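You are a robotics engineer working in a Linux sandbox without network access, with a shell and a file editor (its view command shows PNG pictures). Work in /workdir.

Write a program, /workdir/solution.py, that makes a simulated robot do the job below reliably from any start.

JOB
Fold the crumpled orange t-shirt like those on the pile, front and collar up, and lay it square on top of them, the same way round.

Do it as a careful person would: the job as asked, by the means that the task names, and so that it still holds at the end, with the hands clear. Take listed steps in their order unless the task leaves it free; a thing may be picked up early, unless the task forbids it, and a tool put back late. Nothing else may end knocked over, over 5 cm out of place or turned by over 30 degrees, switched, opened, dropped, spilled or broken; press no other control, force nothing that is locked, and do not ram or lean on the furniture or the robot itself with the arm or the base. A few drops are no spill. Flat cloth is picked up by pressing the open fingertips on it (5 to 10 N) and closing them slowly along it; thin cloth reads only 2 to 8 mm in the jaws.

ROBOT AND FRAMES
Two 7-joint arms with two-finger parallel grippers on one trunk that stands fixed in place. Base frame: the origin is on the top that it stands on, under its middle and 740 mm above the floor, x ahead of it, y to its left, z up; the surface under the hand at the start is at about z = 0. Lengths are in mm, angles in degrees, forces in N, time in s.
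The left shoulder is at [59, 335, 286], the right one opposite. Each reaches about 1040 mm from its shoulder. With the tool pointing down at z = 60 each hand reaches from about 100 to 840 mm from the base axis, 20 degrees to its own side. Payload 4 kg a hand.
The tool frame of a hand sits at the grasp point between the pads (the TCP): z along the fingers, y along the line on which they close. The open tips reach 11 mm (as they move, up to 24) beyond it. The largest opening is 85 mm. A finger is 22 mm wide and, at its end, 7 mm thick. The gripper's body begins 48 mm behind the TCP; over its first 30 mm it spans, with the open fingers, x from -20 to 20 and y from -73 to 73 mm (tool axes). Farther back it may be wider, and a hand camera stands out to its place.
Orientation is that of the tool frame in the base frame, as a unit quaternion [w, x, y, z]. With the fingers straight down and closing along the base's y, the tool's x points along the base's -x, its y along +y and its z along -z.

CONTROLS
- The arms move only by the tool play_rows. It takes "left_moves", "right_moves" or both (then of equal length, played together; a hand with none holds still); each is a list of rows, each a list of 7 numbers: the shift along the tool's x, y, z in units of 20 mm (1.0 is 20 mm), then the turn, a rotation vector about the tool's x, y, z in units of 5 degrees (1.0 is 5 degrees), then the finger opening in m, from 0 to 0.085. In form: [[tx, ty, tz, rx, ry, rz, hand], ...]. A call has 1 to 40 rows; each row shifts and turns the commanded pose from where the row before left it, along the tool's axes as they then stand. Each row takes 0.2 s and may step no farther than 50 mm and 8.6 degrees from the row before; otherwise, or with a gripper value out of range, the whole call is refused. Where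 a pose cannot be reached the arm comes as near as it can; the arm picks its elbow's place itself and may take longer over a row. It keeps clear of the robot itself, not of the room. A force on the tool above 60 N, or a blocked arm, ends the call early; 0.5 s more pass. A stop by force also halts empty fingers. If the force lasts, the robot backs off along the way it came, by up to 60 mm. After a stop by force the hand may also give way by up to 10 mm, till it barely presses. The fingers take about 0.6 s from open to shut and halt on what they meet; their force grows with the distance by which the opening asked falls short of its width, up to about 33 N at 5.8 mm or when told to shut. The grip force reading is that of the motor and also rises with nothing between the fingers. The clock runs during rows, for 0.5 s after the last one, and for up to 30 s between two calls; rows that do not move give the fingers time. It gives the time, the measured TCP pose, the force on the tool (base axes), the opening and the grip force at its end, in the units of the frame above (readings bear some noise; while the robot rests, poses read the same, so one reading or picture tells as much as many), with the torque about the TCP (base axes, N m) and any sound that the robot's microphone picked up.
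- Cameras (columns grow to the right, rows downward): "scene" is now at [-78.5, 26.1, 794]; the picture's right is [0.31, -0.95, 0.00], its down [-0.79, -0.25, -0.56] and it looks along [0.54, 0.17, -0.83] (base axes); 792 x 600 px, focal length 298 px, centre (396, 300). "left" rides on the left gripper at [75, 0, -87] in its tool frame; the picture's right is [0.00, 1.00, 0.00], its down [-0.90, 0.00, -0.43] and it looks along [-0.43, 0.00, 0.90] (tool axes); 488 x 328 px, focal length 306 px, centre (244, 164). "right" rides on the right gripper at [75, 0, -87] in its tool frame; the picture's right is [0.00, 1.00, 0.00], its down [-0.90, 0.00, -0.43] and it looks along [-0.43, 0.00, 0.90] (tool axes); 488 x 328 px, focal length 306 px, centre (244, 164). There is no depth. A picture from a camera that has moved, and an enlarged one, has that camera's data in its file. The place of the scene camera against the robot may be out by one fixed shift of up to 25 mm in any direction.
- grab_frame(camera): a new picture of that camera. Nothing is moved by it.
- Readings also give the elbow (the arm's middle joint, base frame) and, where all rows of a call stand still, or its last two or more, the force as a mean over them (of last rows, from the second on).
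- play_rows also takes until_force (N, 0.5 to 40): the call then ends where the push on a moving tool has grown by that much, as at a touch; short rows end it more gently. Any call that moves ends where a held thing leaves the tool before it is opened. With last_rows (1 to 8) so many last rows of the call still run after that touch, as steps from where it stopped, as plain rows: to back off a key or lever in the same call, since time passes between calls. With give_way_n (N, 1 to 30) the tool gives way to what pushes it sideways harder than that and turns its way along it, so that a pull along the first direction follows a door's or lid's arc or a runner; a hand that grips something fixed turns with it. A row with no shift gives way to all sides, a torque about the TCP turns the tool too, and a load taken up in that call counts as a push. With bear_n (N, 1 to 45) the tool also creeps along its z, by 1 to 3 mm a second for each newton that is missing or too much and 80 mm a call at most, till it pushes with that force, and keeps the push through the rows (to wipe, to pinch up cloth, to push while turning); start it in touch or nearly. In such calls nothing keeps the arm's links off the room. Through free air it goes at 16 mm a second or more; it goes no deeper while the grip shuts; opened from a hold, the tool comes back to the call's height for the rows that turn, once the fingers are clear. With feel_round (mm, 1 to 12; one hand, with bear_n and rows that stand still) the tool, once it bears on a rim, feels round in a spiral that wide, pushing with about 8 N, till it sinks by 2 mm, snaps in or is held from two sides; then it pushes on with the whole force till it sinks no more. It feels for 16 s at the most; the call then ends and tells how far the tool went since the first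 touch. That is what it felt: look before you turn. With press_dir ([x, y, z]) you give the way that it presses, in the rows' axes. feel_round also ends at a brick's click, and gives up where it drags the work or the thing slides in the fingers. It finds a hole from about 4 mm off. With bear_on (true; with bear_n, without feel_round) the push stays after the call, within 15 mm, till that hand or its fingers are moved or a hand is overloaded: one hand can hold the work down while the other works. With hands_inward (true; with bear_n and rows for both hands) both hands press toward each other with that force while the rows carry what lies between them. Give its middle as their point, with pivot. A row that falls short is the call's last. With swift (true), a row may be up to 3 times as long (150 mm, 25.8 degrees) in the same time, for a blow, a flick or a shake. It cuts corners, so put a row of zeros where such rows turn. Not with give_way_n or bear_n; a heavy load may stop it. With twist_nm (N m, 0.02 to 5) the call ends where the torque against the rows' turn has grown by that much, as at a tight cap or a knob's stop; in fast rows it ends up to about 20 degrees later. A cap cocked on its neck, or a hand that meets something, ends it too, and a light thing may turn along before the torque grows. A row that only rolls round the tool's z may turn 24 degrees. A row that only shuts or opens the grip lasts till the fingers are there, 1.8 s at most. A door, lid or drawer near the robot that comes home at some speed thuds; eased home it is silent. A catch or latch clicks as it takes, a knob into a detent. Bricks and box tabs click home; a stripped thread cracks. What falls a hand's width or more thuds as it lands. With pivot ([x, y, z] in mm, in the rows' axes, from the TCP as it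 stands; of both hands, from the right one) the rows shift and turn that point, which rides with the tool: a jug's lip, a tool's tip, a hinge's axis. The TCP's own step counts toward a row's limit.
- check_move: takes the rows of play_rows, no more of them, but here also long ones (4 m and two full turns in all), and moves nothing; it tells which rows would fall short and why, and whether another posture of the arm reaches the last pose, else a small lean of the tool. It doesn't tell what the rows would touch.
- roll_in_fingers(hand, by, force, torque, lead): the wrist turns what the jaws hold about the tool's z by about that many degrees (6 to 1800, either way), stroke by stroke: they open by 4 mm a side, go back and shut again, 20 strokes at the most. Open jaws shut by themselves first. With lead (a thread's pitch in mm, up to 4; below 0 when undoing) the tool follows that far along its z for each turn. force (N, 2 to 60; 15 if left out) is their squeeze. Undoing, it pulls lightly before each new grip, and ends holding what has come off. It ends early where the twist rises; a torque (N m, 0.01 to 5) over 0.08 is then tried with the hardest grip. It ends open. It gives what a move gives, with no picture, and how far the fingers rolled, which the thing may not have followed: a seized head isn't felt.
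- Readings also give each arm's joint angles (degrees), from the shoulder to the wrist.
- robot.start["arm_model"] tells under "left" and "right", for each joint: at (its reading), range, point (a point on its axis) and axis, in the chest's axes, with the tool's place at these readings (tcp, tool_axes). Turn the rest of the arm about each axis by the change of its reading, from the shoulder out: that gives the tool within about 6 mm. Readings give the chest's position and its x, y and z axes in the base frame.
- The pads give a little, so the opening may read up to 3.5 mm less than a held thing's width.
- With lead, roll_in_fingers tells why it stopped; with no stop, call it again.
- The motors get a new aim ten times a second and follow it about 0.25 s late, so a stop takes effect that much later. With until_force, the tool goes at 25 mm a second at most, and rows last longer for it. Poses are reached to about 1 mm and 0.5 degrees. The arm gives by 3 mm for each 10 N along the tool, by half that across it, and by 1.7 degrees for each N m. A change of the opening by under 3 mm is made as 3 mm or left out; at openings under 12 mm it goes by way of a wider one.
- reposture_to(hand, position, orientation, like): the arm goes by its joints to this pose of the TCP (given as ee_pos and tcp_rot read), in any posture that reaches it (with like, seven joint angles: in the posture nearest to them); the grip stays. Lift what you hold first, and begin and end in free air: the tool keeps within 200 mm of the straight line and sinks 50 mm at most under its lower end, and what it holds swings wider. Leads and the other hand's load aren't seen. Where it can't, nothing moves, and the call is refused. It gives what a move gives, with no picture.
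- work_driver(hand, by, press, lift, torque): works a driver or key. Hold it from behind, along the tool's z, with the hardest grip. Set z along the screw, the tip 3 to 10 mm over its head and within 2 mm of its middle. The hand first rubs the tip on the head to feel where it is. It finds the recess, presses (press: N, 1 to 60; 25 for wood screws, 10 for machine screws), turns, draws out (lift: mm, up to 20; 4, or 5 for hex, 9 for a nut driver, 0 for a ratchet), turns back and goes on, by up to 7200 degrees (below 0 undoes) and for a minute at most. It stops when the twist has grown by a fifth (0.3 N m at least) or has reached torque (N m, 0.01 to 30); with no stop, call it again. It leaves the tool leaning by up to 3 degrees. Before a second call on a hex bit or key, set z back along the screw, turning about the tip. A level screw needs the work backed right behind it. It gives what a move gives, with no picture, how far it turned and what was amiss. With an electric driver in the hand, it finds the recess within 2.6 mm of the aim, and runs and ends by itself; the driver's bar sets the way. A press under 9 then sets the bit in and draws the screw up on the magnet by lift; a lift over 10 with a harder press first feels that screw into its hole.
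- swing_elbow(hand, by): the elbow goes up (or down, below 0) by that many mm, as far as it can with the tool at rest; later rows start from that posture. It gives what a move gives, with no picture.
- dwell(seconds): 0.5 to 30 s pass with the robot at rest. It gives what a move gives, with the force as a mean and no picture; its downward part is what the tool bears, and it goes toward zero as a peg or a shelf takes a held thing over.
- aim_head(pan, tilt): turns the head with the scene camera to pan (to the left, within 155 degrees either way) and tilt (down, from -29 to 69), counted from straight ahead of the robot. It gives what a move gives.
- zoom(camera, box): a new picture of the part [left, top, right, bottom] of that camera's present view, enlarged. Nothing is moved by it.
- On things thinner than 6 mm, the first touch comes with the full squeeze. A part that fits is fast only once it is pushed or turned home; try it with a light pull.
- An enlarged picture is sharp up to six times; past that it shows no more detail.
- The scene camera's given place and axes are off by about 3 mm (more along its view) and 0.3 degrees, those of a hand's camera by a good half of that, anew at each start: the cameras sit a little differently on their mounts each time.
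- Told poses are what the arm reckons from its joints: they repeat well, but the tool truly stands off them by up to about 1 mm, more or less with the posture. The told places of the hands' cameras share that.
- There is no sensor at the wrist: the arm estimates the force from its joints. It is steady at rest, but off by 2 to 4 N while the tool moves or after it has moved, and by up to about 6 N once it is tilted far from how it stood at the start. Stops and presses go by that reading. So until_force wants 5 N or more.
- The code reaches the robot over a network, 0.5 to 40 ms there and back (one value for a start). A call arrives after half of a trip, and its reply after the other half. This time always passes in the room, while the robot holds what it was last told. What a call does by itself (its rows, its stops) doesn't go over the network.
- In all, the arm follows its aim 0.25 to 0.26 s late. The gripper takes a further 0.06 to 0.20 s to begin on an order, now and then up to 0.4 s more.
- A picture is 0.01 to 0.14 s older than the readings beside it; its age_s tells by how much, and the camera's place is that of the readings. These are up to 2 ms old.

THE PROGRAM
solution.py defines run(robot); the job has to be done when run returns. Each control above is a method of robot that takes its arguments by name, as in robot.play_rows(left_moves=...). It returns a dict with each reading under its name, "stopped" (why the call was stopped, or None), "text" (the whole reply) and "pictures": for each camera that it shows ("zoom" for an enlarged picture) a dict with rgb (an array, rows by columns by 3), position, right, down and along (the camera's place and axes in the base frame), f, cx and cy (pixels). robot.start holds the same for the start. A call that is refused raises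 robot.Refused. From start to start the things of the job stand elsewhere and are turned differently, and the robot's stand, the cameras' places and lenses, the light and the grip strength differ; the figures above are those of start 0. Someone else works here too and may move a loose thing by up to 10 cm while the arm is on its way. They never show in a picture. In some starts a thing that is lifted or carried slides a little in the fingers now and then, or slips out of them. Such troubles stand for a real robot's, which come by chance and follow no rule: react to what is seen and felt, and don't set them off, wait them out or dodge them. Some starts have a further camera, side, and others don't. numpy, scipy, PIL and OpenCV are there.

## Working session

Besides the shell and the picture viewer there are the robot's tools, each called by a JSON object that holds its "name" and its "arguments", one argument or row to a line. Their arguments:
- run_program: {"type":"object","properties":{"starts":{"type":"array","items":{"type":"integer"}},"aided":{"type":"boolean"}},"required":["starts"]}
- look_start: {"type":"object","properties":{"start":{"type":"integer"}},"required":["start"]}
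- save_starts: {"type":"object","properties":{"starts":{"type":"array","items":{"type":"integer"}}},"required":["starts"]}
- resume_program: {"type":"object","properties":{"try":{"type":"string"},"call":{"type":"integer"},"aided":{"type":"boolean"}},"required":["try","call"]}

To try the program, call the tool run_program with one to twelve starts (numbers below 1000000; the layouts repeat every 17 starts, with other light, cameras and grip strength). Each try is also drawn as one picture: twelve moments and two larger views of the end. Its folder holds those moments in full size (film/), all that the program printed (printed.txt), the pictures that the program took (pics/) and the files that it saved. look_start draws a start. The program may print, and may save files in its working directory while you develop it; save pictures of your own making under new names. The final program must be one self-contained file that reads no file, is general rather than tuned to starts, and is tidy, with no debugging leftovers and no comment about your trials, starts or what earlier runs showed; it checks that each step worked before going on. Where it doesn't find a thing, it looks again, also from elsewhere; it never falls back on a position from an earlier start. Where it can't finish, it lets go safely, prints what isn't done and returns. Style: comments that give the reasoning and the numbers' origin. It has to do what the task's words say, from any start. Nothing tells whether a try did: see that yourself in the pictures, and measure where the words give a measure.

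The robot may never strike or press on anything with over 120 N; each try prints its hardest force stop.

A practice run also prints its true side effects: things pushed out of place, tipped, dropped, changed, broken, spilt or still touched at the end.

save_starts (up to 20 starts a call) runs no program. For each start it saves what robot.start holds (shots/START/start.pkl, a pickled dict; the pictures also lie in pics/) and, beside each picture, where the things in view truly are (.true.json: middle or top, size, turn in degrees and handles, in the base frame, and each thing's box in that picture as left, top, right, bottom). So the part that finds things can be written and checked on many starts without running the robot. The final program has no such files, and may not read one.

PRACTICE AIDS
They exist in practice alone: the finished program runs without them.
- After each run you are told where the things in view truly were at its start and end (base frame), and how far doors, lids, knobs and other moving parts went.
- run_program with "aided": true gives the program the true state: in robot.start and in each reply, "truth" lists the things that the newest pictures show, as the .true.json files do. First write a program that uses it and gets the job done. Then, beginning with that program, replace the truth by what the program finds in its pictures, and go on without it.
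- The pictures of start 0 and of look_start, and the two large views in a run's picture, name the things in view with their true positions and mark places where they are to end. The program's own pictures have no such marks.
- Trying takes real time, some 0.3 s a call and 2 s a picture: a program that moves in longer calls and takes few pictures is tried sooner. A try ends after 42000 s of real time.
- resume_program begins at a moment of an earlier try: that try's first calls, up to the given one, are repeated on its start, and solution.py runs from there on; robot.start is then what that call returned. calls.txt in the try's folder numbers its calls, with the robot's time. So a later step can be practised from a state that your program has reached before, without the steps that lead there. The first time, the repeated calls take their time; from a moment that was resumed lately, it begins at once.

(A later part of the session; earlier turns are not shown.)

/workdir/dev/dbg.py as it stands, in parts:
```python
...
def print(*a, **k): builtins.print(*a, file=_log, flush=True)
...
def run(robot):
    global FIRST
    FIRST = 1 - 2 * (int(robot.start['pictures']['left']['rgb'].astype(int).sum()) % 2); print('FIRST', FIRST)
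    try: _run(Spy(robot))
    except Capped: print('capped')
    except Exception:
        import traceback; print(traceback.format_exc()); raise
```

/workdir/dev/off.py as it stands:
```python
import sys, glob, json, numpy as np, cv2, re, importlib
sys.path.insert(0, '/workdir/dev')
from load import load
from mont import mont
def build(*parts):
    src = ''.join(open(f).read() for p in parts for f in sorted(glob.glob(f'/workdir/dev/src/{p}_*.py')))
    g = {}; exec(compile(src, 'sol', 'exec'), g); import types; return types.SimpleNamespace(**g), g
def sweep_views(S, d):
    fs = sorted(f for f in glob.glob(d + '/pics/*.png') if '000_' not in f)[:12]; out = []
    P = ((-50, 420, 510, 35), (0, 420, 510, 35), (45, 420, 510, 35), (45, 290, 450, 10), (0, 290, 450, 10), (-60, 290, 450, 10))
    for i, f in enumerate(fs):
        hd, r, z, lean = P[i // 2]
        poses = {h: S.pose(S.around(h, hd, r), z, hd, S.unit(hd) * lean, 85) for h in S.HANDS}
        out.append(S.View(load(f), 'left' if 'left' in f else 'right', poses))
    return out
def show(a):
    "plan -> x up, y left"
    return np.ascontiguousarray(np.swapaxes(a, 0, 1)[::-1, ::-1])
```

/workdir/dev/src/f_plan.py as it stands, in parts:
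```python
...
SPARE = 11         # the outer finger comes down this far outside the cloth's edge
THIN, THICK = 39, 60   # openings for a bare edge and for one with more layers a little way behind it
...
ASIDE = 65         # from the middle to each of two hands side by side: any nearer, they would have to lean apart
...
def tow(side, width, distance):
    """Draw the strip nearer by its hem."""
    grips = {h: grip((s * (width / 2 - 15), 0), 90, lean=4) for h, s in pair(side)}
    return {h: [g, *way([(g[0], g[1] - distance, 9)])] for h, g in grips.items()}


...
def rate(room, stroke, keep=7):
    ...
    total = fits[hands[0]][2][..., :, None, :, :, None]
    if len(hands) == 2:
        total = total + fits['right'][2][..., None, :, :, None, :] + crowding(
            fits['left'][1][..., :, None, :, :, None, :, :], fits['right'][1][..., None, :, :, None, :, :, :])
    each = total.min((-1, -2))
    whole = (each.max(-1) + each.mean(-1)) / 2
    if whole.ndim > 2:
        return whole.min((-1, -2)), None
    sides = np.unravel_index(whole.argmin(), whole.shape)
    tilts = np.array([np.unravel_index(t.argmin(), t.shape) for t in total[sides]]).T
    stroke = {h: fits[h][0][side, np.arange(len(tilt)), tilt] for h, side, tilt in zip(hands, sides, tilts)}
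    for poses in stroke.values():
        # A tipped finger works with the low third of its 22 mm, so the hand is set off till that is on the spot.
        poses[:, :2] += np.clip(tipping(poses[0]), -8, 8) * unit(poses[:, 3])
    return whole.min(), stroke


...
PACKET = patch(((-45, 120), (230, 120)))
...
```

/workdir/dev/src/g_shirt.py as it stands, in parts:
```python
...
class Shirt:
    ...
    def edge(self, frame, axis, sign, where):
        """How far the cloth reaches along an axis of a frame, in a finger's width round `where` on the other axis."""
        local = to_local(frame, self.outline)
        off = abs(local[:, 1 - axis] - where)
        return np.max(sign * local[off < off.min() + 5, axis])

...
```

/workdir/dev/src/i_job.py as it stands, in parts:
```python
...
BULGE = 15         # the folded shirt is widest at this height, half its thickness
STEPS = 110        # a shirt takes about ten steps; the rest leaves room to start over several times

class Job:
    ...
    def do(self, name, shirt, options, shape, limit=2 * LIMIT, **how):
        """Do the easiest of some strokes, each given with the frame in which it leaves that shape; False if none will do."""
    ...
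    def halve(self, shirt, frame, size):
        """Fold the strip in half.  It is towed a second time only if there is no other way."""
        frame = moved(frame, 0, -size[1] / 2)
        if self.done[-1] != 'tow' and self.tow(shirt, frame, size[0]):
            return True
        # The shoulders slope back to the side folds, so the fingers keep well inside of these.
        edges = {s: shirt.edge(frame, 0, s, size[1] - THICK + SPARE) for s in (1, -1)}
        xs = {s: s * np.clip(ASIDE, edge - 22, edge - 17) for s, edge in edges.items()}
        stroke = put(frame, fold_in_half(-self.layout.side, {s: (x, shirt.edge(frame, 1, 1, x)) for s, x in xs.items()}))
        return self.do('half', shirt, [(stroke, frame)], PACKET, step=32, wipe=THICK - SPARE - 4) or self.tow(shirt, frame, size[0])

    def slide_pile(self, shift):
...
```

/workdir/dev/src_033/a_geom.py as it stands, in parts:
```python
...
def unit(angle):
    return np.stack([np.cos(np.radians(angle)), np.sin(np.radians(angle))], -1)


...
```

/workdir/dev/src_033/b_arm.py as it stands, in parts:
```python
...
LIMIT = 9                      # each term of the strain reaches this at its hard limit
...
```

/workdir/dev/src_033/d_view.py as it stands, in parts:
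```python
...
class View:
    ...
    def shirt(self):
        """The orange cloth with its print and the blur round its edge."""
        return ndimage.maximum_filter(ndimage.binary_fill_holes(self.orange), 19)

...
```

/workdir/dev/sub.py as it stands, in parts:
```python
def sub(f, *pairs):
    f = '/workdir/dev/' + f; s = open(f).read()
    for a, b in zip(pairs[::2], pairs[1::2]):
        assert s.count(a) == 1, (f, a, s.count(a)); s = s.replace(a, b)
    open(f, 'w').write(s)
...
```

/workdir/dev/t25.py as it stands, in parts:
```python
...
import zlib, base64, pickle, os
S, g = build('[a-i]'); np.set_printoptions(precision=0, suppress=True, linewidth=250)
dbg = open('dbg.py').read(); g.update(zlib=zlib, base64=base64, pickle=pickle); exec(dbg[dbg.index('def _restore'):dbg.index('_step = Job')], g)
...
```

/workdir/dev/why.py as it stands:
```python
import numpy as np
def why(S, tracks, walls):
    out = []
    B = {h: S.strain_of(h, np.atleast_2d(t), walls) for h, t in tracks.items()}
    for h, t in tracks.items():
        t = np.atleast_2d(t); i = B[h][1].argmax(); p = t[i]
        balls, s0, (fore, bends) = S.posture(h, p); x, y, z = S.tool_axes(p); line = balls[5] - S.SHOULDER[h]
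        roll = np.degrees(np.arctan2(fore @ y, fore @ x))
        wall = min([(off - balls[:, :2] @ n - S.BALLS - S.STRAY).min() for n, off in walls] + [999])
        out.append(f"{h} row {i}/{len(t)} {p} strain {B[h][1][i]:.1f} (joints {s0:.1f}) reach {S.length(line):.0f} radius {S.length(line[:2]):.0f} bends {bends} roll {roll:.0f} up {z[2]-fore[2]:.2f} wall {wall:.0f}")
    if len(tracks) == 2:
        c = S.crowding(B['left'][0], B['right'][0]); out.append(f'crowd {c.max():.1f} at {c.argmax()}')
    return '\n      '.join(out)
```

```bash
cd /workdir/dev; python3 - <<'EOF'
from sub import *
sub('src/i_job.py', """        edges = {s: shirt.edge(frame, 0, s, size[1] - THICK + SPARE) for s in (1, -1)}
        xs = {s: s * np.clip(ASIDE, edge - 22, edge - 17) for s, edge in edges.items()}
""", """        xs = {s: s * max(ASIDE, shirt.edge(frame, 0, s, size[1] - THICK + SPARE) - 21) for s in (1, -1)}
""")
EOF
python3 t24.py "028 033" | cut -c1-200;  python3 t25.py 033 170 | cut -c1-330 | head -12
```

```text
028_start104 132 ['half'] [('half', 0.5)] wall, arm, lim [101.  45.  15.] err 0 [ 28.  18.   1. 126.  -0.  36. 144.] [ 45.  54.   1.  56. -13.  70. -48.] 
028_start111 130 ['half'] [('half', 1.1)] wall, arm, lim [105.  31.   7.] err 0 [ 25.  15.   2. 133.  -6.  40. 154.] [ 50.  54.  -2.  57. -10.  68. -51.] 
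028_start111 287 ['half'] [('half', 1.3)] wall, arm, lim [96. 36.  5.] err 0 [ 27.  13.   2. 135.  -6.  39. 156.] [ 53.  59.   2.  45.  -8.  81. -57.] 
028_start113 116 ['half'] [('half', 2.6)] wall, arm, lim [100.  43.  13.] err 0 [ 27.  17.   2. 128.  -1.  35. 145.] [ 46.  55.   2.  54. -13.  71. -50.] 
028_start128 133 ['half'] [('half', 1.2)] wall, arm, lim [109.  29.   8.] err 0 [ 25.  15.   3. 133.  -6.  40. 155.] [ 51.  53.  -0.  58. -12.  68. -53.] 
028_start130 122 ['half'] [('half', 5.9)] wall, arm, lim [88. 41. 17.] err 0 [ 27.  19.   2. 124.  -1.  36. 145.] [ 45.  56.   2.  52. -13.  73. -50.] 
/028_start47 167 ['half'] [('half', 6.4)] wall, arm, lim [204.  70.   9.] err 0 [ 86.  31.  -3. 103.   3.  41. -60.] [ 22.  21.  -3. 132. -11.  50. -46.] 
/028_start49 162 ['half'] [('half', 6.9)] wall, arm, lim [188.  69.   9.] err 0 [ 85.  32.  -5. 101.   4.  42. -62.] [ 21.  20.  -2. 133. -11.  50. -45.] 
/028_start50 207 ['half'] [('half', 4.4)] wall, arm, lim [199.  75.   6.] err 0 [ 78.  30.  -9. 106.  -6.  40. -47.] [ 11.  20.  -6. 135. -17.  47. -36.] 
/028_start65 156 ['half'] [('half', 6.0)] wall, arm, lim [201.  76.   2.] err 0 [ 81.  34.  -8.  99.  -4.  50. -50.] [ 12.  18.  -6. 139. -18.  45. -38.] 
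/028_start94 292 ['half'] [('half', 1.2)] wall, arm, lim [116.  29.   6.] err 0 [ 26.  14.   1. 134.  -6.  39. 155.] [ 52.  53.  -0.  60. -12.  67. -51.] 
/028_start96 136 ['half'] [('half', 3.0)] wall, arm, lim [85. 37. 16.] err 0 [ 27.  19.   2. 125.  -1.  36. 145.] [ 45.  56.   2.  51. -14.  73. -50.] 
033_start159 118 ['half'] [('half', 5.5)] wall, arm, lim [196.  72.   8.] err 0 [ 88.  31.   1. 103.  -0.  41. -57.] [ 11.  21.  -6. 133. -17.  48. -33.] 
033_start159 250 ['half'] [('half', 6.7)] wall, arm, lim [196.  69.   5.] err 0 [ 83.  34.  -8.  98.   6.  51. -58.] [ 14.  19.  -6. 137. -19.  46. -40.] 
033_start160 141 ['half'] [('half', 5.9)] wall, arm, lim [199.  76.   3.] err 0 [ 94.  31.  10. 104.  -8.  40. -45.] [  0.  20.  -8. 139. -23.  46. -23.] 
033_start161 128 ['tow'] [('half', 7.7)] wall, arm, lim [198.  70.   4.] err 0 [ 70.  32. -19. 104.   3.  41. -58.] [  0.  21. -11. 138. -23.  45. -22.] 
033_start161 271 ['half'] [('half', 6.6)] wall, arm, lim [198.  76.   6.] err 0 [ 87.  34.  -4.  97.   3.  52. -58.] [ 13.  20.  -5. 136. -18.  47. -37.] 
033_start163 150 ['half'] [('half', 7.7)] wall, arm, lim [195.  74.   1.] err 0 [ 70.  29. -17. 111.  -2.  36. -44.] [  6.  19.  -7. 141. -27.  44. -29.] 
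033_start165 146 ['half'] [('half', 7.5)] wall, arm, lim [198.  72.   2.] err 0 [ 72.  30. -15. 107.  -1.  39. -49.] [  2.  20.  -9. 139. -24.  44. -25.] 
033_start165 287 ['tow'] [('half', 7.2)] wall, arm, lim [194.  73.   7.] err 0 [ 89.  31.   2. 102.  -0.  41. -58.] [ 11.  20.  -6. 135. -17.  48. -32.] 
033_start170 248 ['half'] [('half', 15.4)] wall, arm, lim [] err 0 [-0. 14.  0. 99. -0. 67.  0.] [-0. 14.  0. 99. -0. 67.  0.] no free way for the hands
033_start171 152 ['tow'] [('half', 7.2)] wall, arm, lim [198.  70.   4.] err 0 [ 87.  36.  -3.  94.   3.  53. -61.] [ -1.  21. -10. 138. -22.  45. -21.] 
033_start172 128 ['half'] [('half', 1.6)] wall, arm, lim [101.  46.  11.] err 0 [ 27.  17.   0. 129.  -0.  34. 144.] [ 46.  56.   1.  53. -13.  72. -48.] 
033_start179 140 ['half'] [('half', 1.9)] wall, arm, lim [128.  37.   5.] err 0 [ 20.  14.  -3. 135.  -4.  39. 154.] [ 54.  53.  -0.  59. -12.  67. -52.] 
033_start181 204 ['half'] [('half', 1.2)] wall, arm, lim [97. 45. 15.] err 0 [ 27.  18.   1. 126.  -1.  36. 145.] [ 45.  55.   1.  54. -13.  71. -50.] 
033_start184 128 ['half'] [('half', 8.9)] wall, arm, lim [197.  80.   1.] err 0 [ 74.  33. -17. 101.   2.  49. -54.] [  4.  20. -10. 141. -26.  43. -26.] 
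033_start186 171 ['tow'] [('half', 7.4)] wall, arm, lim [199.  69.   4.] err 0 [ 87.  36.  -3.  94.   3.  54. -61.] [ -1.  21. -10. 138. -22.  45. -21.] 
{'left': array([[332., 225.,   2., 321.,  -1.,  -6.,  60.],
       [220.,  90., 165., 321.,   8.,  -6.,   0.],
       [ 87., -74.,  26., 321.,   8.,  -6.,   0.]]), 'right': array([[ 422.,  147.,    2.,  501.,  -28.,   16.,   60.],
       [ 315.,   12.,  165.,  501.,   -8.,    6.,    0.],
       [ 182., -151.,   26.,  501.,   -8.,    6.,    0.]])}
plan 19.5 left row 4/19 [426. 303. 210. -10.  -0.  -2.  78.] strain 0.0 (joints 0.0) reach 442 radius 367 bends [ 14. 108.  59.] roll -8 up -0.48 wall 185
      right row 0/19 [ 461. -309.  242.    7.   -1.    1.   84.] strain 0.0 (joints 0.0) reach 495 radius 410 bends [17. 97. 68.] roll 6 up -0.60 wall 654
      crowd 19.5 at 18
plan 19.5 left row 8/19 [321. 295. 237. -19. -16.  -3.  73.] strain 0.1 (joints 0.0) reach 440 radius 353 bends [ 11. 108.  78.] roll -17 up -0.48 wall 179
      right row 0/19 [ 444. -312.  252.    8.   -1.    1.   84.] strain 0.0 (joints 0.0) reach 487 radius 393 bends [14. 99. 69.] roll 6 up -0.61 wall 650
      crowd 19.5 at 18
plan 19.5 left row 0/19 [457. 324. 242.  -2.  -0.  -0.  84.] strain 0.0 (joints 0.0) reach 485 radius 397 bends [15. 99. 66.] roll -2 up -0.59 wall 187
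```

```bash
cd /workdir/dev; python3 - <<'EOF'
s = open('t25.py').read()
s = s.replace("S, g = build('[a-i]')", """src = ''.join(open(f).read() for f in sorted(glob.glob('src/?_*.py'))).replace("    sides = np.unravel_index(whole", "    print(np.round(each * 10)); [print(h, np.round(fits[h][2][:, 0] * 10), fits[h][0][:, 0, :, 4:6] @ unit(321)) for h in hands]; print(total[0, 0, 0]); print(total[1, 0, 0])\\n    sides = np.unravel_index(whole")
g = {}; exec(src, g); import types; S = types.SimpleNamespace(**g)""")
open('t26.py', 'w').write(s)
EOF
python3 t26.py 033 170 | cut -c1-330 | head -42;  python3 t26.py 033 160 | cut -c1-330 | head -42
```

```text
[[[ 59.   9. 251.]
  [125.  13. 196.]]

 [[ 49.  31. 638.]
  [ 60.  32. 661.]]]
left [[  15.   27.   38.  371. 1684. 2932. 4252.]
 [  40.   50.   62.   94.  135. 1084. 2558.]] [[ -4. -12.   3.  10.  17.  24.  32.]
 [ -7.  -0. -14. -22.   7.  14.  22.]]
right [[ 0.  2.  2. 10. 10. 25. 25.]
 [ 0.  2.  2. 10. 10. 25. 25.]] [[ -0.   7.  -7.  14. -14.  22. -22.]
 [-10. -17.  -3. -24.   4.  12. -32.]]
[[ 66. 109.  29. 234.   9. 239.   6.]
 [125. 259.  68. 275.  33. 264.  11.]
 [ 27.  64.  10. 108.   7. 222.   6.]
 [ 42.  60.  39. 111.  38. 168.  40.]
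 [170. 175. 169. 213. 169. 277. 171.]
 [293. 296. 293. 303. 294. 365. 296.]
 [425. 425. 425. 429. 426. 447. 428.]]
[[ 43. 166.   5. 294.   5. 261.   6.]
 [  6.  44.   5. 162.   6. 253.   7.]
 [163. 296.  43. 285.   8. 248.   9.]
 [256. 265. 165. 250.  57. 310.  13.]
 [ 14.  14.  14.  51.  15. 172.  16.]
 [108. 109. 109. 110. 109. 157. 111.]
 [256. 256. 256. 257. 257. 259. 258.]]
[[[ 59.   9. 251.]
  [125.  13. 196.]]

 [[ 49.  31. 638.]
  [ 60.  32. 661.]]]
left [[  15.   27.   38.  371. 1684. 2932. 4252.]
 [  40.   50.   62.   94.  135. 1084. 2558.]] [[ -4. -12.   3.  10.  17.  24.  32.]
 [ -7.  -0. -14. -22.   7.  14.  22.]]
right [[ 0.  2.  2. 10. 10. 25. 25.]
 [ 0.  2.  2. 10. 10. 25. 25.]] [[ -0.   7.  -7.  14. -14.  22. -22.]
 [-10. -17.  -3. -24.   4.  12. -32.]]
[[ 66. 109.  29. 234.   9. 239.   6.]
 [125. 259.  68. 275.  33. 264.  11.]
 [ 27.  64.  10. 108.   7. 222.   6.]
 [ 42.  60.  39. 111.  38. 168.  40.]
 [170. 175. 169. 213. 169. 277. 171.]
 [293. 296. 293. 303. 294. 365. 296.]
[[[ 60.   6.  73.]
  [118.   8. 236.]]

 [[ 70.  32. 662.]
  [ 78.  32. 679.]]]
left [[  14.   27.   34.  238. 1553. 2909. 4348.]
 [  63.   68.   87.  119.  139.  983. 2516.]] [[ -4. -12.   3.  10.  17.  24.  32.]
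 [ -7.   0. -14. -22.   7.  14.  22.]]
right [[ 0.  2.  2. 10. 10. 25. 25.]
 [ 0.  2.  2. 10. 10. 25. 25.]] [[  0.   7.  -7.  14. -14.  22. -22.]
 [-10. -17.  -3. -24.   4.  12. -32.]]
[[ 73. 115.  34. 226.   9. 229.   6.]
 [122. 249.  76. 262.  39. 250.  12.]
 [ 32.  70.  10. 108.   7. 214.   6.]
 [ 29.  53.  26. 107.  25. 169.  26.]
 [157. 163. 156. 207. 156. 276. 158.]
 [291. 294. 291. 303. 292. 371. 293.]
 [435. 435. 435. 439. 436. 463. 437.]]
[[ 43. 163.   7. 279.   7. 251.   9.]
 [  7.  44.   7. 159.   8. 245.   9.]
 [161. 282.  44. 270.  10. 240.  11.]
 [250. 256. 164. 243.  57. 283.  15.]
 [ 14.  15.  14.  49.  15. 167.  16.]
 [ 98.  99.  99. 100.  99. 144. 101.]
 [252. 252. 252. 253. 253. 255. 254.]]
[[[ 60.   6.  73.]
  [118.   8. 236.]]

 [[ 70.  32. 662.]
  [ 78.  32. 679.]]]
left [[  14.   27.   34.  238. 1553. 2909. 4348.]
 [  63.   68.   87.  119.  139.  983. 2516.]] [[ -4. -12.   3.  10.  17.  24.  32.]
 [ -7.   0. -14. -22.   7.  14.  22.]]
right [[ 0.  2.  2. 10. 10. 25. 25.]
 [ 0.  2.  2. 10. 10. 25. 25.]] [[  0.   7.  -7.  14. -14.  22. -22.]
 [-10. -17.  -3. -24.   4.  12. -32.]]
[[ 73. 115.  34. 226.   9. 229.   6.]
 [122. 249.  76. 262.  39. 250.  12.]
 [ 32.  70.  10. 108.   7. 214.   6.]
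 [ 29.  53.  26. 107.  25. 169.  26.]
 [157. 163. 156. 207. 156. 276. 158.]
 [291. 294. 291. 303. 292. 371. 293.]
```

```bash
cd /workdir/dev; python3 - <<'EOF'
from sub import *
sub('src/f_plan.py', """    sides = np.unravel_index(whole.argmin(), whole.shape)
""", """    sides = np.unravel_index((whole + each[..., 0]).argmin(), whole.shape)      # the grip cannot be eased later on
""")
sub('src/i_job.py', """        return self.do('half', shirt, [(stroke, frame)], PACKET, step=32, wipe=THICK - SPARE - 4) or self.tow(shirt, frame, size[0])
""", """        # With the hands so near each other, the few tilts that are rated overstate the strain.
        return (self.do('half', shirt, [(stroke, frame)], PACKET, 3 * LIMIT, step=32, wipe=THICK - SPARE - 4)
                or self.tow(shirt, frame, size[0]))
""")
EOF
python3 t24.py "031 033" | cut -c1-200; ./t8all.sh
```

```text
031_start153 160 ['half'] [('half', 6.4)] wall, arm, lim [196.  84.   6.] err 0 [ 71.  36. -20.  97.   6.  52. -60.] [ 13.  20.  -6. 135. -18.  47. -35.] 
031_start154 133 ['half'] [('half', 5.4)] wall, arm, lim [199.  86.   0.] err 3 [ 84.  33.  -8.  98.   6.  51. -58.] [ 16.  13.  -4. 141. -19.  40. -39.] 
031_start155 114 ['half'] [('half', 1.6)] wall, arm, lim [78. 48. 16.] err 0 [ 27.  19.   1. 125.  -1.  36. 144.] [ 44.  57.   1.  49. -13.  74. -48.] 
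031_start156 179 ['half'] [('half', 5.7)] wall, arm, lim [198.  75.   1.] err 0 [ 89.  32.   1. 102.  -0.  42. -59.] [ 11.  14.  -7. 139. -16.  41. -33.] 
031_start157 133 ['half'] [('half', 5.1)] wall, arm, lim [204.  69.   3.] err 0 [ 90.  34.   3.  96.  -1.  53. -57.] [ 12.  15.  -8. 137. -17.  41. -36.] 
031_start158 217 ['half'] [('half', 6.4)] wall, arm, lim [198.  77.   7.] err 0 [ 88.  35.  -2.  95.   2.  53. -59.] [ 12.  20.  -5. 135. -17.  47. -35.] 
031_start162 164 ['half'] [('half', 3.8)] wall, arm, lim [91. 34. 11.] err 0 [ 25.  17.   6. 130.  -7.  41. 155.] [ 50.  55.  -0.  54. -12.  70. -56.] 
031_start164 202 ['half'] [('half', 2.8)] wall, arm, lim [84. 35. 14.] err 0 [ 31.  18.   7. 126.  -4.  36. 148.] [ 48.  62.   5.  39. -10.  85. -59.] 
031_start166 151 ['half'] [('half', 4.7)] wall, arm, lim [197.  72.   7.] err 0 [ 76.  35. -10.  97.  -2.  52. -50.] [ 11.  20.  -6. 134. -17.  48. -37.] 
031_start167 131 ['half'] [('half', 7.6)] wall, arm, lim [193.  74.   0.] err 2 [ 59.  28. -24. 117. -11.  34. -28.] [  9.  19. -12. 142. -30.  41. -37.] 
031_start168 161 ['half'] [('half', 7.3)] wall, arm, lim [195.  71.   7.] err 0 [ 90.  31.   2. 102.  -1.  41. -58.] [ 11.  20.  -6. 135. -17.  47. -33.] 
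031_start169 162 ['half'] [('half', 6.8)] wall, arm, lim [198.  71.   4.] err 0 [ 86.  34.  -5.  96.   4.  52. -60.] [  0.  21. -10. 138. -23.  45. -23.] 
033_start159 118 ['half'] [('half', 5.5)] wall, arm, lim [196.  72.   8.] err 0 [ 88.  31.   1. 103.  -0.  41. -57.] [ 11.  21.  -6. 133. -17.  48. -33.] 
033_start159 250 ['half'] [('half', 6.7)] wall, arm, lim [196.  69.   5.] err 0 [ 83.  34.  -8.  98.   6.  51. -58.] [ 14.  19.  -6. 137. -19.  46. -40.] 
033_start160 141 ['half'] [('half', 5.9)] wall, arm, lim [199.  76.   3.] err 0 [ 94.  31.  10. 104.  -8.  40. -45.] [  0.  20.  -8. 139. -23.  46. -23.] 
033_start161 128 ['tow'] [('half', 7.7)] wall, arm, lim [198.  70.   4.] err 0 [ 70.  32. -19. 104.   3.  41. -58.] [  0.  21. -11. 138. -23.  45. -22.] 
033_start161 271 ['half'] [('half', 6.6)] wall, arm, lim [198.  76.   6.] err 0 [ 87.  34.  -4.  97.   3.  52. -58.] [ 13.  20.  -5. 136. -18.  47. -37.] 
033_start163 150 ['half'] [('half', 7.7)] wall, arm, lim [195.  74.   1.] err 0 [ 70.  29. -17. 111.  -2.  36. -44.] [  6.  19.  -7. 141. -27.  44. -29.] 
033_start165 146 ['half'] [('half', 7.5)] wall, arm, lim [198.  72.   2.] err 0 [ 72.  30. -15. 107.  -1.  39. -49.] [  2.  20.  -9. 139. -24.  44. -25.] 
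033_start165 287 ['tow'] [('half', 7.2)] wall, arm, lim [194.  73.   7.] err 0 [ 89.  31.   2. 102.  -0.  41. -58.] [ 11.  20.  -6. 135. -17.  48. -32.] 
033_start170 248 ['half'] [('half', 15.4)] wall, arm, lim [196.  69.   5.] err 0 [ 75.  33. -15. 101.  -0.  49. -49.] [  4.  25.  -8. 138. -25.  48. -30.] 
033_start171 152 ['tow'] [('half', 7.2)] wall, arm, lim [198.  70.   4.] err 0 [ 87.  36.  -3.  94.   3.  53. -61.] [ -1.  21. -10. 138. -22.  45. -21.] 
033_start172 128 ['half'] [('half', 1.6)] wall, arm, lim [101.  46.  11.] err 0 [ 27.  17.   0. 129.  -0.  34. 144.] [ 46.  56.   1.  53. -13.  72. -48.] 
033_start179 140 ['half'] [('half', 1.9)] wall, arm, lim [128.  37.   5.] err 0 [ 20.  14.  -3. 135.  -4.  39. 154.] [ 54.  53.  -0.  59. -12.  67. -52.] 
033_start181 204 ['half'] [('half', 1.2)] wall, arm, lim [97. 45. 15.] err 0 [ 27.  18.   1. 126.  -1.  36. 145.] [ 45.  55.   1.  54. -13.  71. -50.] 
033_start184 128 ['half'] [('half', 8.9)] wall, arm, lim [197.  80.   1.] err 0 [ 74.  33. -17. 101.   2.  49. -54.] [  4.  20. -10. 141. -26.  43. -26.] 
033_start186 171 ['tow'] [('half', 7.4)] wall, arm, lim [199.  69.   4.] err 0 [ 87.  36.  -3.  94.   3.  54. -61.] [ -1.  21. -10. 138. -22.  45. -21.] 
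## 0
{'frame': ([656., 484.,  46.]), 'size': ([192., 231.]), 'top': (35.0), 'body': ([181., 220.])} {'shift': ([0., 0.]), 'side': 1, 'flat': ([245.,  26., 324.]), 'drags': {'left': ([336., 565., 194.]), 'right': ([154.,  61., 300.])}, 'spread': ([175., 306., 250.])
   look [0.2, 1.5, 0.0, 0.0, 0.0]  wall 100(sweep) arm 167(look_at) lim 15(approachr6) err 0 repost 6
heap True rating 0.4 plans [0.0, 0.4, 0.2] t 49.7 -> 68.6 cpu 0.6  wall 178(approach) arm 176(approach) lim 14(carryl6) err 0 repost 0
   look [0.0]  wall 170(look_at) arm 114(look_at) lim 21(look_atl6) err 0 repost 1
tip True rating 0.4 plans [0.0, 0.6, 0.2] t 74.7 -> 95.5 cpu 0.5  wall 170(release) arm 121(approach) lim 13(carryl6) err 0 repost 1
   look [0.0]  wall 156(look_at) arm 138(look_at) lim 33(look_atl6) err 0 repost 0
spread True rating 0.5 plans [0.0, 0.0, 0.4] t 97.6 -> 113.5 cpu 0.9  wall 120(release) arm 153(approach) lim 9(releasel4) err 0 repost 0
   look [0.0]  wall 76(look_at) arm 148(look_at) lim 18(look_atl4) err 0 repost 1
spread True rating 1.0 plans [0.0, 0.1, 0.4] t 119.0 -> 140.0 cpu 1.0  wall 80(approach) arm 181(approach) lim 6(pinchl4) err 0 repost 1
   look [0.0]  wall 69(look_at) arm 155(look_at) lim 19(look_atl4) err 0 repost 0
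hem False rating 113.5 plans [] t 142.5 -> 142.5 cpu 0.0 
   look [] 
hem True rating 1.8 plans [0.0, 1.0, 0.9] t 142.5 -> 162.8 cpu 0.7  wall 104(approach) arm 104(lead) lim 10(leadl4) err 0 repost 1
   look [0.1]  wall 200(look_at) arm 97(look_at) lim 18(look_atl4) err 0 repost 1
hem True rating 6.6 plans [2.3, 0.9, 0.9] t 169.1 -> 190.5 cpu 0.9  wall 186(carry) arm 49(approach) lim 10(leadl4) err 0 repost 0
   look [0.0]  wall 205(look_at) arm 85(look_at) lim 19(look_atl4) err 0 repost 2
side True rating 0.0 plans [0.0, 0.0] t 199.2 -> 220.7 cpu 0.6  wall 190(approach) arm 205(approach) lim 23(approachl6) err 0 repost 2
   look [0.0]  wall 175(look_at) arm 165(look_at) lim 25(look_atl6) err 0 repost 0
side True rating 0.9 plans [0.0, 0.2] t 223.0 -> 239.3 cpu 0.6  wall 175(approach) arm 120(approach) lim 12(pinchl4) err 0 repost 1
   look [0.0]  wall 193(look_at) arm 120(look_at) lim 21(look_atl6) err 0 repost 0
tow True rating 2.7 plans [7.3, 0.2, 0.8] t 241.6 -> 262.9 cpu 0.7  wall 189(approach) arm 33(release) lim 14(approachl6) err 0 repost 2
   look [1.1]  wall 203(look_at) arm 34(look_at) lim 13(look_atr6) err 0 repost 0
half True rating 5.4 plans [1.2, 2.4] t 267.5 -> 286.1 cpu 0.6  wall 191(lead) arm 76(pinch) lim 5(releaser4) err 0 repost 2
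   look [0.7, 51.9, 0.4]  wall 190(look_at) arm 48(look_at) lim 17(look_atr4) err 0 repost 1
stack True rating 5.4 plans [34.8, 2.3, 0.4, 0.3, 1.7] t 294.9 -> 318.9 cpu 0.9  wall 192(approach) arm 70(pinch) lim 13(pinchl4) err 0 repost 1
end 329.5 41.277097096 [655. 484.  46.]  wall 194(look_at) arm 116(look_at) lim 33(look_atr4) err 0 repost 2
## 2
{'frame': ([ 131., -553.,  -89.]), 'size': ([192., 230.]), 'top': (33.90317590935367), 'body': ([181., 219.])} {'shift': ([  0., 120.]), 'side': -1, 'flat': ([399., 110., 170.]), 'drags': {'left': ([406.,  89., 184.]), 'right': ([ 476., -394.,   10.])}, 'sprea
   look [0.3, 1.1, 0.0, 0.2, 0.2]  wall 102(sweep) arm 182(look_at) lim 7(feelr4) err 0 repost 4
heap True rating 0.5 plans [0.0, 0.8, 0.0] t 40.2 -> 63.3 cpu 0.6  wall 138(release) arm 166(approach) lim 10(pinchr4) err 0 repost 1
   look [0.1]  wall 139(look_at) arm 242(look_at) lim 33(look_atl6) err 0 repost 1
tip True rating 0.1 plans [0.1, 0.0, 0.0] t 69.6 -> 85.7 cpu 0.5  wall 131(release) arm 253(approach) lim 15(carryr6) err 0 repost 0
   look [0.1]  wall 132(look_at) arm 242(look_at) lim 34(look_atl6) err 0 repost 0
spread True rating 2.1 plans [0.0, 1.6, 0.3] t 89.0 -> 110.6 cpu 0.9  wall 37(release) arm 112(carry) lim 9(carryr6) err 0 repost 1
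   look [0.4]  wall 41(look_at) arm 226(look_at) lim 20(look_atr6) err 0 repost 0
spread True rating 1.6 plans [0.4, 0.5, 1.3] t 113.3 -> 145.6 cpu 1.2  wall 34(release) arm 51(pinch) lim 7(releasel4) err 0 repost 3
   look [1.2]  wall 54(look_at) arm 176(look_at) lim 16(look_atr6) err 0 repost 0
hem False rating 48.5 plans [] t 148.3 -> 148.3 cpu 0.0 
   look [] 
hem True rating 1.5 plans [0.0, 0.9, 0.8] t 148.3 -> 165.2 cpu 0.7  wall 89(release) arm 52(carry) lim 10(releasel4) err 0 repost 0
   look [0.1]  wall 99(look_at) arm 80(look_at) lim 18(look_atl6) err 0 repost 0
hem True rating 2.8 plans [4.7, 0.7, 1.8, 0.7] t 167.9 -> 195.5 cpu 0.9  wall 70(release) arm 49(carry) lim 10(releasel4) err 0 repost 2
   look [0.0]  wall 52(look_at) arm 132(look_at) lim 14(look_atr6) err 0 repost 1
side True rating 3.5 plans [0.3, 1.4] t 201.4 -> 212.4 cpu 0.5  wall 90(approach) arm 94(approach) lim 5(pinchr4) err 0 repost 0
   look [0.0]  wall 171(look_at) arm 214(look_at) lim 25(look_atr4) err 0 repost 2
side True rating 0.1 plans [0.0, 0.1] t 220.5 -> 238.0 cpu 0.6  wall 56(pinch) arm 202(approach) lim 16(releaser4) err 0 repost 1
   look [0.0]  wall 146(look_at) arm 167(look_at) lim 23(look_atr4) err 0 repost 0
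half True rating 1.5 plans [1.4, 0.2] t 240.1 -> 256.1 cpu 0.5  wall 112(release) arm 38(pinch) lim 13(releasel4) err 0 repost 1
push [  0. 160.] [3.3, 0.2, 0.1] 275.6  wall 45(look_at) arm 55(look_at) lim 12(pushr4) err 0 repost 1
   look [0.0]  wall 108(look_at) arm 214(look_at) lim 21(look_atr4) err 0 repost 0
stack True rating 1.4 plans [0.9, 0.5, 0.1, 3.5] t 277.5 -> 304.8 cpu 0.7  wall 39(lead) arm 37(release) lim 17(releaser4) err 0 repost 2
push [  -0. -151.] [0.0, 0.0] 325.8  wall 121(approach) arm 80(look_at) lim 18(pushr4) err 0 repost 3
end 327.9 47.297772933 [ 138. -555.  -89.]  wall 258(look_at) arm 154(look_at) lim 18(look_atr6) err 0 repost 0
## 9
{'frame': ([  80., -502.,  -89.]), 'size': ([194., 232.]), 'top': (31.62854065925677), 'body': ([183., 221.])} {'shift': ([  0., 200.]), 'side': -1, 'flat': ([329., 145., 176.]), 'drags': {'left': ([406.,  96., 184.]), 'right': ([ 441., -429.,   10.])}, 'sprea
   look [0.3, 1.4, 0.5, 0.0, 2.7]  wall 69(look_at) arm 84(look_at) lim 9(look_atr7) err 0 repost 5
heap True rating 0.6 plans [0.4, 1.0, 0.7] t 46.7 -> 71.3 cpu 0.7  wall 85(approach) arm 128(approach) lim 13(carryr6) err 0 repost 1
   look [0.1]  wall 121(look_at) arm 269(look_at) lim 27(look_atl6) err 0 repost 2
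tip True rating 0.2 plans [0.1, 1.0, 0.1] t 80.2 -> 98.9 cpu 0.4  wall 121(approach) arm 259(carry) lim 11(carryr6) err 0 repost 1
   look [0.1]  wall 121(look_at) arm 252(look_at) lim 24(look_atl6) err 0 repost 1
spread True rating 3.9 plans [0.0, 3.0, 0.6] t 104.8 -> 130.2 cpu 1.0  wall 32(release) arm 91(carry) lim 9(carryr6) err 0 repost 2
   look [0.5]  wall 51(look_at) arm 181(look_at) lim 17(look_atl4) err 0 repost 0
spread True rating 7.1 plans [3.0, 1.7, 5.4] t 132.9 -> 162.0 cpu 1.0  wall 26(pinch) arm 49(pinch) lim 6(releasel4) err 0 repost 2
   look [1.3]  wall 50(look_at) arm 123(look_at) lim 15(look_atl4) err 0 repost 2
hem False rating 24.9 plans [] t 171.1 -> 171.1 cpu 0.0 
   look [] 
hem True rating 3.8 plans [0.0, 3.7, 1.5] t 171.1 -> 188.2 cpu 0.7  wall 103(lead) arm 58(carry) lim 4(releasel4) err 0 repost 0
   look [0.3, 0.7]  wall 83(look_at) arm 60(look_at) lim 14(look_atl4) err 0 repost 0
hem True rating 4.7 plans [7.5, 0.9, 3.6, 1.4] t 192.8 -> 217.6 cpu 0.9  wall 87(release) arm 35(approach) lim 3(pinchl7) err 0 repost 1
   look [109.0, 10.1, 37.9, 89.5, 88.4, 56.8, 7.5, 1.2, 35.1, 5.0, 46.1, 18.2, 6.1, 38.1, 18.7, 8.2, 67.2]  wall 73(look_at) arm 26(look_at) lim 10(look_atl4) err 0 repost 2
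side True rating 5.0 plans [0.4, 3.2] t 234.0 -> 251.6 cpu 0.5  wall 95(approach) arm 55(approach) lim 5(pinchr4) err 0 repost 2
   look [0.0]  wall 61(look_at) arm 143(look_at) lim 16(look_atr6) err 0 repost 0
side True rating 0.2 plans [0.0, 0.1] t 254.1 -> 270.8 cpu 0.6  wall 51(pinch) arm 138(approach) lim 12(releaser4) err 0 repost 1
   look [0.1]  wall 153(look_at) arm 238(look_at) lim 17(look_atr4) err 0 repost 0
half True rating 1.7 plans [6.4, 6.4, 6.4, 6.4, 6.4, 12.1, 6.4, 6.4, 6.4, 0.4] t 273.3 -> 289.7 cpu 1.1  wall 139(release) arm 19(approach) lim 2(releasel4) err 0 repost 1
push [  0. 200.] [0.0, 0.1, 0.1] 313.0  wall 88(look_at) arm 53(look_at) lim 9(pushr4) err 0 repost 1
   look [0.0]  wall 158(look_at) arm 174(look_at) lim 18(look_atr4) err 0 repost 1
stack True rating 2.2 plans [0.9, 0.2, 0.1, 1.7] t 318.1 -> 340.9 cpu 0.8  wall 57(lead) arm 25(release) lim 13(leadl4) err 0 repost 1
push [   0. -184.] [-1.6, 0.0] 359.5  wall 81(approach) arm 78(look_at) lim 12(pushr4) err 0 repost 2
end 366.2 48.968005245 [  95. -505.  -89.]  wall 144(look_at) arm 101(look_at) lim 11(look_atr6) err 0 repost 0
## 14
{'frame': ([619., 448.,  46.]), 'size': ([191., 230.]), 'top': (35.0), 'body': ([180., 219.])} {'shift': ([0., 0.]), 'side': 1, 'flat': ([245.,  26., 324.]), 'drags': {'left': ([266., 530., 204.]), 'right': ([161., -16., 306.])}, 'spread': ([175., 285., 244.])
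   look [0.1, 1.5, 0.0, 0.0, 0.0]  wall 100(sweep) arm 176(look_at) lim 15(approachr6) err 0 repost 6
heap True rating 0.4 plans [0.0, 0.3, 0.2] t 49.5 -> 68.2 cpu 0.6  wall 152(release) arm 146(approach) lim 13(carryl6) err 0 repost 0
   look [0.0]  wall 164(look_at) arm 105(look_at) lim 25(look_atl4) err 0 repost 0
tip True rating 0.4 plans [0.0, 0.7, 0.2] t 71.3 -> 86.4 cpu 0.4  wall 152(release) arm 117(approach) lim 13(carryl6) err 0 repost 0
   look [0.0]  wall 168(look_at) arm 108(look_at) lim 26(look_atl4) err 0 repost 0
spread True rating 0.6 plans [0.0, 0.2, 0.5] t 88.5 -> 104.6 cpu 0.9  wall 153(pinch) arm 131(approach) lim 8(releasel4) err 0 repost 0
   look [0.1]  wall 126(look_at) arm 129(look_at) lim 16(look_atl4) err 0 repost 1
spread True rating 1.1 plans [0.0, 0.2, 0.4] t 110.1 -> 128.1 cpu 1.0  wall 131(approach) arm 148(release) lim 10(releasel4) err 0 repost 0
   look [0.1]  wall 116(look_at) arm 140(look_at) lim 18(look_atl4) err 0 repost 0
hem False rating 109.9 plans [] t 130.6 -> 130.6 cpu 0.0 
   look [] 
hem True rating 1.8 plans [0.0, 1.1, 0.9] t 130.6 -> 151.1 cpu 0.8  wall 122(approach) arm 104(lead) lim 10(leadl4) err 0 repost 1
   look [0.1]  wall 202(look_at) arm 97(look_at) lim 18(look_atl4) err 0 repost 1
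side True rating 0.0 plans [0.0, 0.0] t 157.4 -> 170.7 cpu 0.6  wall 204(approach) arm 192(approach) lim 21(approachl6) err 0 repost 0
   look [0.0]  wall 176(look_at) arm 165(look_at) lim 25(look_atl6) err 0 repost 1
side True rating 0.9 plans [0.0, 0.2] t 176.0 -> 192.3 cpu 0.6  wall 177(approach) arm 119(approach) lim 12(pinchl4) err 0 repost 1
   look [0.0]  wall 193(look_at) arm 120(look_at) lim 21(look_atl6) err 0 repost 0
tow True rating 2.7 plans [7.2, 0.2, 0.8] t 194.6 -> 212.9 cpu 0.7  wall 190(approach) arm 33(release) lim 14(approachl6) err 0 repost 1
   look [1.1]  wall 203(look_at) arm 34(look_at) lim 14(look_atr6) err 0 repost 0
half True rating 5.4 plans [1.2, 2.4] t 217.5 -> 233.1 cpu 0.5  wall 191(lead) arm 76(pinch) lim 5(releaser4) err 0 repost 1
   look [0.7, 40.3, 0.3]  wall 192(look_at) arm 34(look_at) lim 17(look_atr4) err 0 repost 2
stack True rating 5.1 plans [26.2, 2.3, 0.4, 0.2, 0.4] t 244.9 -> 268.3 cpu 0.9  wall 197(approach) arm 70(pinch) lim 13(pinchl4) err 0 repost 1
end 277.2 35.77081638 [619. 448.  46.]  wall 216(look_at) arm 118(look_at) lim 11(look_atl6) err 0 repost 2
```

```bash
cd /workdir/dev; python3 - <<'EOF'
from sub import *
sub('src/i_job.py', "STEPS = 110        # a shirt takes about ten steps; the rest leaves room to start over several times",
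"STEPS = 72         # a shirt takes about twelve steps; the rest leaves room to start over five times")
sub('dbg.py', """    global FIRST
    FIRST = 1 - 2 * (int(robot.start['pictures']['left']['rgb'].astype(int).sum()) % 2); print('FIRST', FIRST)
""", "")
EOF
cp -r src src_034; cat src/*_*.py > ../solution.py; cd ..; python3 -m py_compile solution.py; python3 -m pyflakes solution.py; grep -n FIRST solution.py; awk 'length > 135' solution.py | wc -l; wc solution.py; df -h /workdir | tail -1
```

```text
1
 1766 12245 92480 solution.py
/dev/vda        252G  3.3G   78G   4% /
python3.13: No module named pyflakes
```

{"name": "run_program", "arguments": {
  "starts": [187,188,189,190,191,192,193,194,195,196,197,198],
  "aided": false
}}

```text
start 187: the program ran to its end; ended at 450 s after 200 calls; force stops 0; side effects: none; picture: runs/034_start187/film.png
truly, at the start (base frame, mm): small t-shirt middle [428.0, 216.0, 24.0], its own corners (two of the hem, then the upper outer ends) [[401.0, 156.0, 1.0], [504.0, 195.0, 1.0], [391.0, 270.0, 1.0], [475.0, 189.0, 11.0]], the middle of its top edge [387.0, 221.0, 2.0], 22% lying open; folded small t-shirt middle [655.0, 484.0, 31.0], turned 46.0 degrees; folded small t-shirt middle [661.0, 489.0, 10.0], turned 44.0 degrees
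truly, at the end (base frame, mm): small t-shirt middle [670.0, 481.0, 55.0], its own corners (two of the hem, then the upper outer ends) [[549.0, 491.0, 45.0], [653.0, 574.0, 44.0], [712.0, 568.0, 55.0], [638.0, 522.0, 54.0]], the middle of its top edge [577.0, 545.0, 43.0], 29% lying open
Trying again: a hand holds no cloth

start 188: the program ran to its end; ended at 409 s after 181 calls; force stops 0; side effects: none; picture: runs/034_start188/film.png
truly, at the start (base frame, mm): small t-shirt middle [384.0, 225.0, 24.0], its own corners (two of the hem, then the upper outer ends) [[365.0, 161.0, 1.0], [462.0, 212.0, 1.0], [341.0, 274.0, 1.0], [434.0, 203.0, 11.0]], the middle of its top edge [343.0, 224.0, 2.0], 22% lying open
truly, at the end (base frame, mm): small t-shirt middle [662.0, 475.0, 55.0], its own corners (two of the hem, then the upper outer ends) [[556.0, 499.0, 47.0], [630.0, 561.0, 57.0], [701.0, 518.0, 50.0], [609.0, 463.0, 51.0]], the middle of its top edge [577.0, 546.0, 43.0], 27% lying open

start 189: the program ran to its end; ended at 2069 s after 914 calls; force stops 0; side effects: none; picture: runs/034_start189/film.png
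truly, at the start (base frame, mm): small t-shirt middle [160.0, -136.0, 24.0], its own corners (two of the hem, then the upper outer ends) [[168.0, -70.0, 1.0], [81.0, -137.0, 1.0], [210.0, -177.0, 1.0], [107.0, -122.0, 11.0]], the middle of its top edge [200.0, -129.0, 2.0], 22% lying open; folded small t-shirt middle [129.0, -555.0, 31.0], turned -89.0 degrees; folded small t-shirt middle [128.0, -563.0, 10.0], turned -91.0 degrees
truly, at the end (base frame, mm): small t-shirt middle [150.0, -567.0, 56.0], its own corners (two of the hem, then the upper outer ends) [[235.0, -520.0, 49.0], [257.0, -591.0, 46.0], [178.0, -626.0, 51.0], [201.0, -587.0, 65.0]], the middle of its top edge [250.0, -537.0, 46.0], 28% lying open; folded small t-shirt middle [151.0, -563.0, 31.0], turned -79.0 degrees; folded small t-shirt middle [158.0, -563.0, 10.0], turned -81.0 degrees
Trying again: a move ended early: a hand fell short
Trying again: a move ended early: a hand fell short
Trying again: a move ended early: a hand fell short
Trying again: a move ended early: a hand fell short
Trying again: a move ended early: a hand fell short

start 190: the program ran to its end; ended at 1772 s after 778 calls; force stops 1, the hardest at 60 N; side effects: none; picture: runs/034_start190/film.png
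truly, at the start (base frame, mm): small t-shirt middle [387.0, 250.0, 24.0], its own corners (two of the hem, then the upper outer ends) [[331.0, 215.0, 1.0], [438.0, 190.0, 1.0], [387.0, 316.0, 1.0], [410.0, 201.0, 11.0]], the middle of its top edge [356.0, 277.0, 2.0], 22% lying open; folded small t-shirt middle [655.0, 484.0, 31.0], turned 46.0 degrees; folded small t-shirt middle [661.0, 489.0, 10.0], turned 44.0 degrees
truly, at the end (base frame, mm): small t-shirt middle [665.0, 482.0, 55.0], its own corners (two of the hem, then the upper outer ends) [[558.0, 488.0, 49.0], [622.0, 555.0, 48.0], [659.0, 570.0, 52.0], [597.0, 461.0, 51.0]], the middle of its top edge [579.0, 548.0, 43.0], 28% lying open
Trying again: no free way for the hands
Trying again: no free way for the hands
Trying again: no free way for the hands

start 191: the program ran to its end; ended at 818 s after 357 calls; force stops 0; side effects: none; picture: runs/034_start191/film.png
truly, at the start (base frame, mm): small t-shirt middle [411.0, 237.0, 24.0], its own corners (two of the hem, then the upper outer ends) [[374.0, 181.0, 1.0], [482.0, 203.0, 1.0], [384.0, 296.0, 1.0], [452.0, 201.0, 11.0]], the middle of its top edge [372.0, 248.0, 2.0], 22% lying open
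truly, at the end (base frame, mm): small t-shirt middle [660.0, 475.0, 58.0], its own corners (two of the hem, then the upper outer ends) [[555.0, 487.0, 49.0], [637.0, 553.0, 45.0], [686.0, 543.0, 62.0], [632.0, 494.0, 65.0]], the middle of its top edge [561.0, 539.0, 43.0], 28% lying open

start 192: the program ran to its end; ended at 431 s after 183 calls; force stops 0; side effects: none; picture: runs/034_start192/film.png
truly, at the start (base frame, mm): small t-shirt middle [361.0, 213.0, 24.0], its own corners (two of the hem, then the upper outer ends) [[331.0, 154.0, 1.0], [435.0, 187.0, 1.0], [327.0, 269.0, 1.0], [406.0, 183.0, 11.0]], the middle of its top edge [321.0, 220.0, 2.0], 22% lying open; folded small t-shirt middle [655.0, 484.0, 31.0], turned 46.0 degrees; folded small t-shirt middle [661.0, 489.0, 10.0], turned 44.0 degrees
truly, at the end (base frame, mm): small t-shirt middle [662.0, 472.0, 57.0], its own corners (two of the hem, then the upper outer ends) [[592.0, 496.0, 55.0], [617.0, 531.0, 44.0], [683.0, 561.0, 62.0], [597.0, 444.0, 57.0]], the middle of its top edge [571.0, 531.0, 43.0], 27% lying open

start 193: the program ran to its end; ended at 936 s after 410 calls; force stops 0; side effects: none; picture: runs/034_start193/film.png
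truly, at the start (base frame, mm): small t-shirt middle [343.0, 235.0, 24.0], its own corners (two of the hem, then the upper outer ends) [[301.0, 184.0, 1.0], [410.0, 194.0, 1.0], [322.0, 297.0, 1.0], [381.0, 196.0, 11.0]], the middle of its top edge [305.0, 251.0, 2.0], 22% lying open; folded small t-shirt middle [655.0, 484.0, 31.0], turned 46.0 degrees; folded small t-shirt middle [661.0, 489.0, 10.0], turned 44.0 degrees
truly, at the end (base frame, mm): small t-shirt middle [666.0, 473.0, 54.0], its own corners (two of the hem, then the upper outer ends) [[571.0, 488.0, 48.0], [630.0, 545.0, 53.0], [708.0, 524.0, 50.0], [608.0, 522.0, 56.0]], the middle of its top edge [578.0, 544.0, 43.0], 30% lying open
Trying again: a hand holds no cloth

start 194: the program ran to its end; ended at 529 s after 250 calls; force stops 0; side effects: none; picture: runs/034_start194/film.png
truly, at the start (base frame, mm): small t-shirt middle [413.0, 222.0, 24.0], its own corners (two of the hem, then the upper outer ends) [[355.0, 191.0, 1.0], [460.0, 159.0, 1.0], [417.0, 287.0, 1.0], [433.0, 172.0, 11.0]], the middle of its top edge [384.0, 251.0, 2.0], 22% lying open; folded small t-shirt middle [655.0, 484.0, 31.0], turned 46.0 degrees; folded small t-shirt middle [661.0, 489.0, 10.0], turned 44.0 degrees
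truly, at the end (base frame, mm): small t-shirt middle [668.0, 478.0, 56.0], its own corners (two of the hem, then the upper outer ends) [[573.0, 499.0, 62.0], [627.0, 535.0, 55.0], [695.0, 548.0, 50.0], [607.0, 447.0, 58.0]], the middle of its top edge [583.0, 542.0, 43.0], 27% lying open

start 195: the program ran to its end; ended at 1339 s after 604 calls; force stops 0; side effects: none; picture: runs/034_start195/film.png
truly, at the start (base frame, mm): small t-shirt middle [330.0, 263.0, 24.0], its own corners (two of the hem, then the upper outer ends) [[298.0, 205.0, 1.0], [404.0, 235.0, 1.0], [298.0, 320.0, 1.0], [374.0, 231.0, 11.0]], the middle of its top edge [290.0, 271.0, 2.0], 22% lying open; folded small t-shirt middle [655.0, 484.0, 31.0], turned 46.0 degrees; folded small t-shirt middle [661.0, 489.0, 10.0], turned 44.0 degrees
truly, at the end (base frame, mm): small t-shirt middle [665.0, 473.0, 55.0], its own corners (two of the hem, then the upper outer ends) [[565.0, 500.0, 50.0], [622.0, 546.0, 53.0], [698.0, 543.0, 51.0], [611.0, 468.0, 50.0]], the middle of its top edge [577.0, 541.0, 43.0], 27% lying open

start 196: the program ran to its end; ended at 837 s after 383 calls; force stops 0; side effects: none; picture: runs/034_start196/film.png
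truly, at the start (base frame, mm): small t-shirt middle [139.0, -98.0, 24.0], its own corners (two of the hem, then the upper outer ends) [[134.0, -32.0, 1.0], [62.0, -115.0, 1.0], [197.0, -128.0, 1.0], [85.0, -96.0, 11.0]], the middle of its top edge [177.0, -83.0, 2.0], 22% lying open; folded small t-shirt middle [79.0, -505.0, 31.0], turned -89.0 degrees; folded small t-shirt middle [78.0, -513.0, 10.0], turned -91.0 degrees
truly, at the end (base frame, mm): small t-shirt middle [101.0, -514.0, 57.0], its own corners (two of the hem, then the upper outer ends) [[164.0, -485.0, 48.0], [169.0, -517.0, 57.0], [126.0, -575.0, 51.0], [133.0, -451.0, 59.0]], the middle of its top edge [214.0, -494.0, 41.0], 27% lying open; folded small t-shirt middle [100.0, -516.0, 31.0], turned -76.0 degrees
Trying again: a hand holds no cloth

start 197: the program ran to its end; ended at 774 s after 352 calls; force stops 0; side effects: none; picture: runs/034_start197/film.png
truly, at the start (base frame, mm): small t-shirt middle [422.0, 281.0, 24.0], its own corners (two of the hem, then the upper outer ends) [[386.0, 225.0, 1.0], [493.0, 249.0, 1.0], [393.0, 340.0, 1.0], [464.0, 247.0, 11.0]], the middle of its top edge [382.0, 292.0, 2.0], 22% lying open; folded small t-shirt middle [655.0, 484.0, 31.0], turned 46.0 degrees; folded small t-shirt middle [661.0, 489.0, 10.0], turned 44.0 degrees
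truly, at the end (base frame, mm): small t-shirt middle [663.0, 469.0, 57.0], its own corners (two of the hem, then the upper outer ends) [[557.0, 462.0, 50.0], [636.0, 552.0, 54.0], [695.0, 544.0, 54.0], [655.0, 526.0, 66.0]], the middle of its top edge [570.0, 531.0, 43.0], 27% lying open

start 198: the program ran to its end; ended at 2347 s after 1033 calls; force stops 0; side effects: none; picture: runs/034_start198/film.png
truly, at the start (base frame, mm): 
truly, at the end (base frame, mm): small t-shirt middle [365.0, 55.0, 13.0], its own corners (two of the hem, then the upper outer ends) [[328.0, 151.0, 6.0], [390.0, 135.0, 16.0], [410.0, 44.0, 9.0], [338.0, 118.0, 5.0]], the middle of its top edge [412.0, 162.0, 2.0], 28% lying open; folded small t-shirt middle [144.0, -551.0, 31.0], turned -75.0 degrees; folded small t-shirt middle [153.0, -558.0, 10.0], turned -79.0 degrees
Trying again: no free way for the hands
Trying again: a move ended early: a hand fell short
Trying again: a move ended early: a hand fell short
Trying again: a hand holds no cloth
Not done: the shirt does not lie folded and square on the pile.
```

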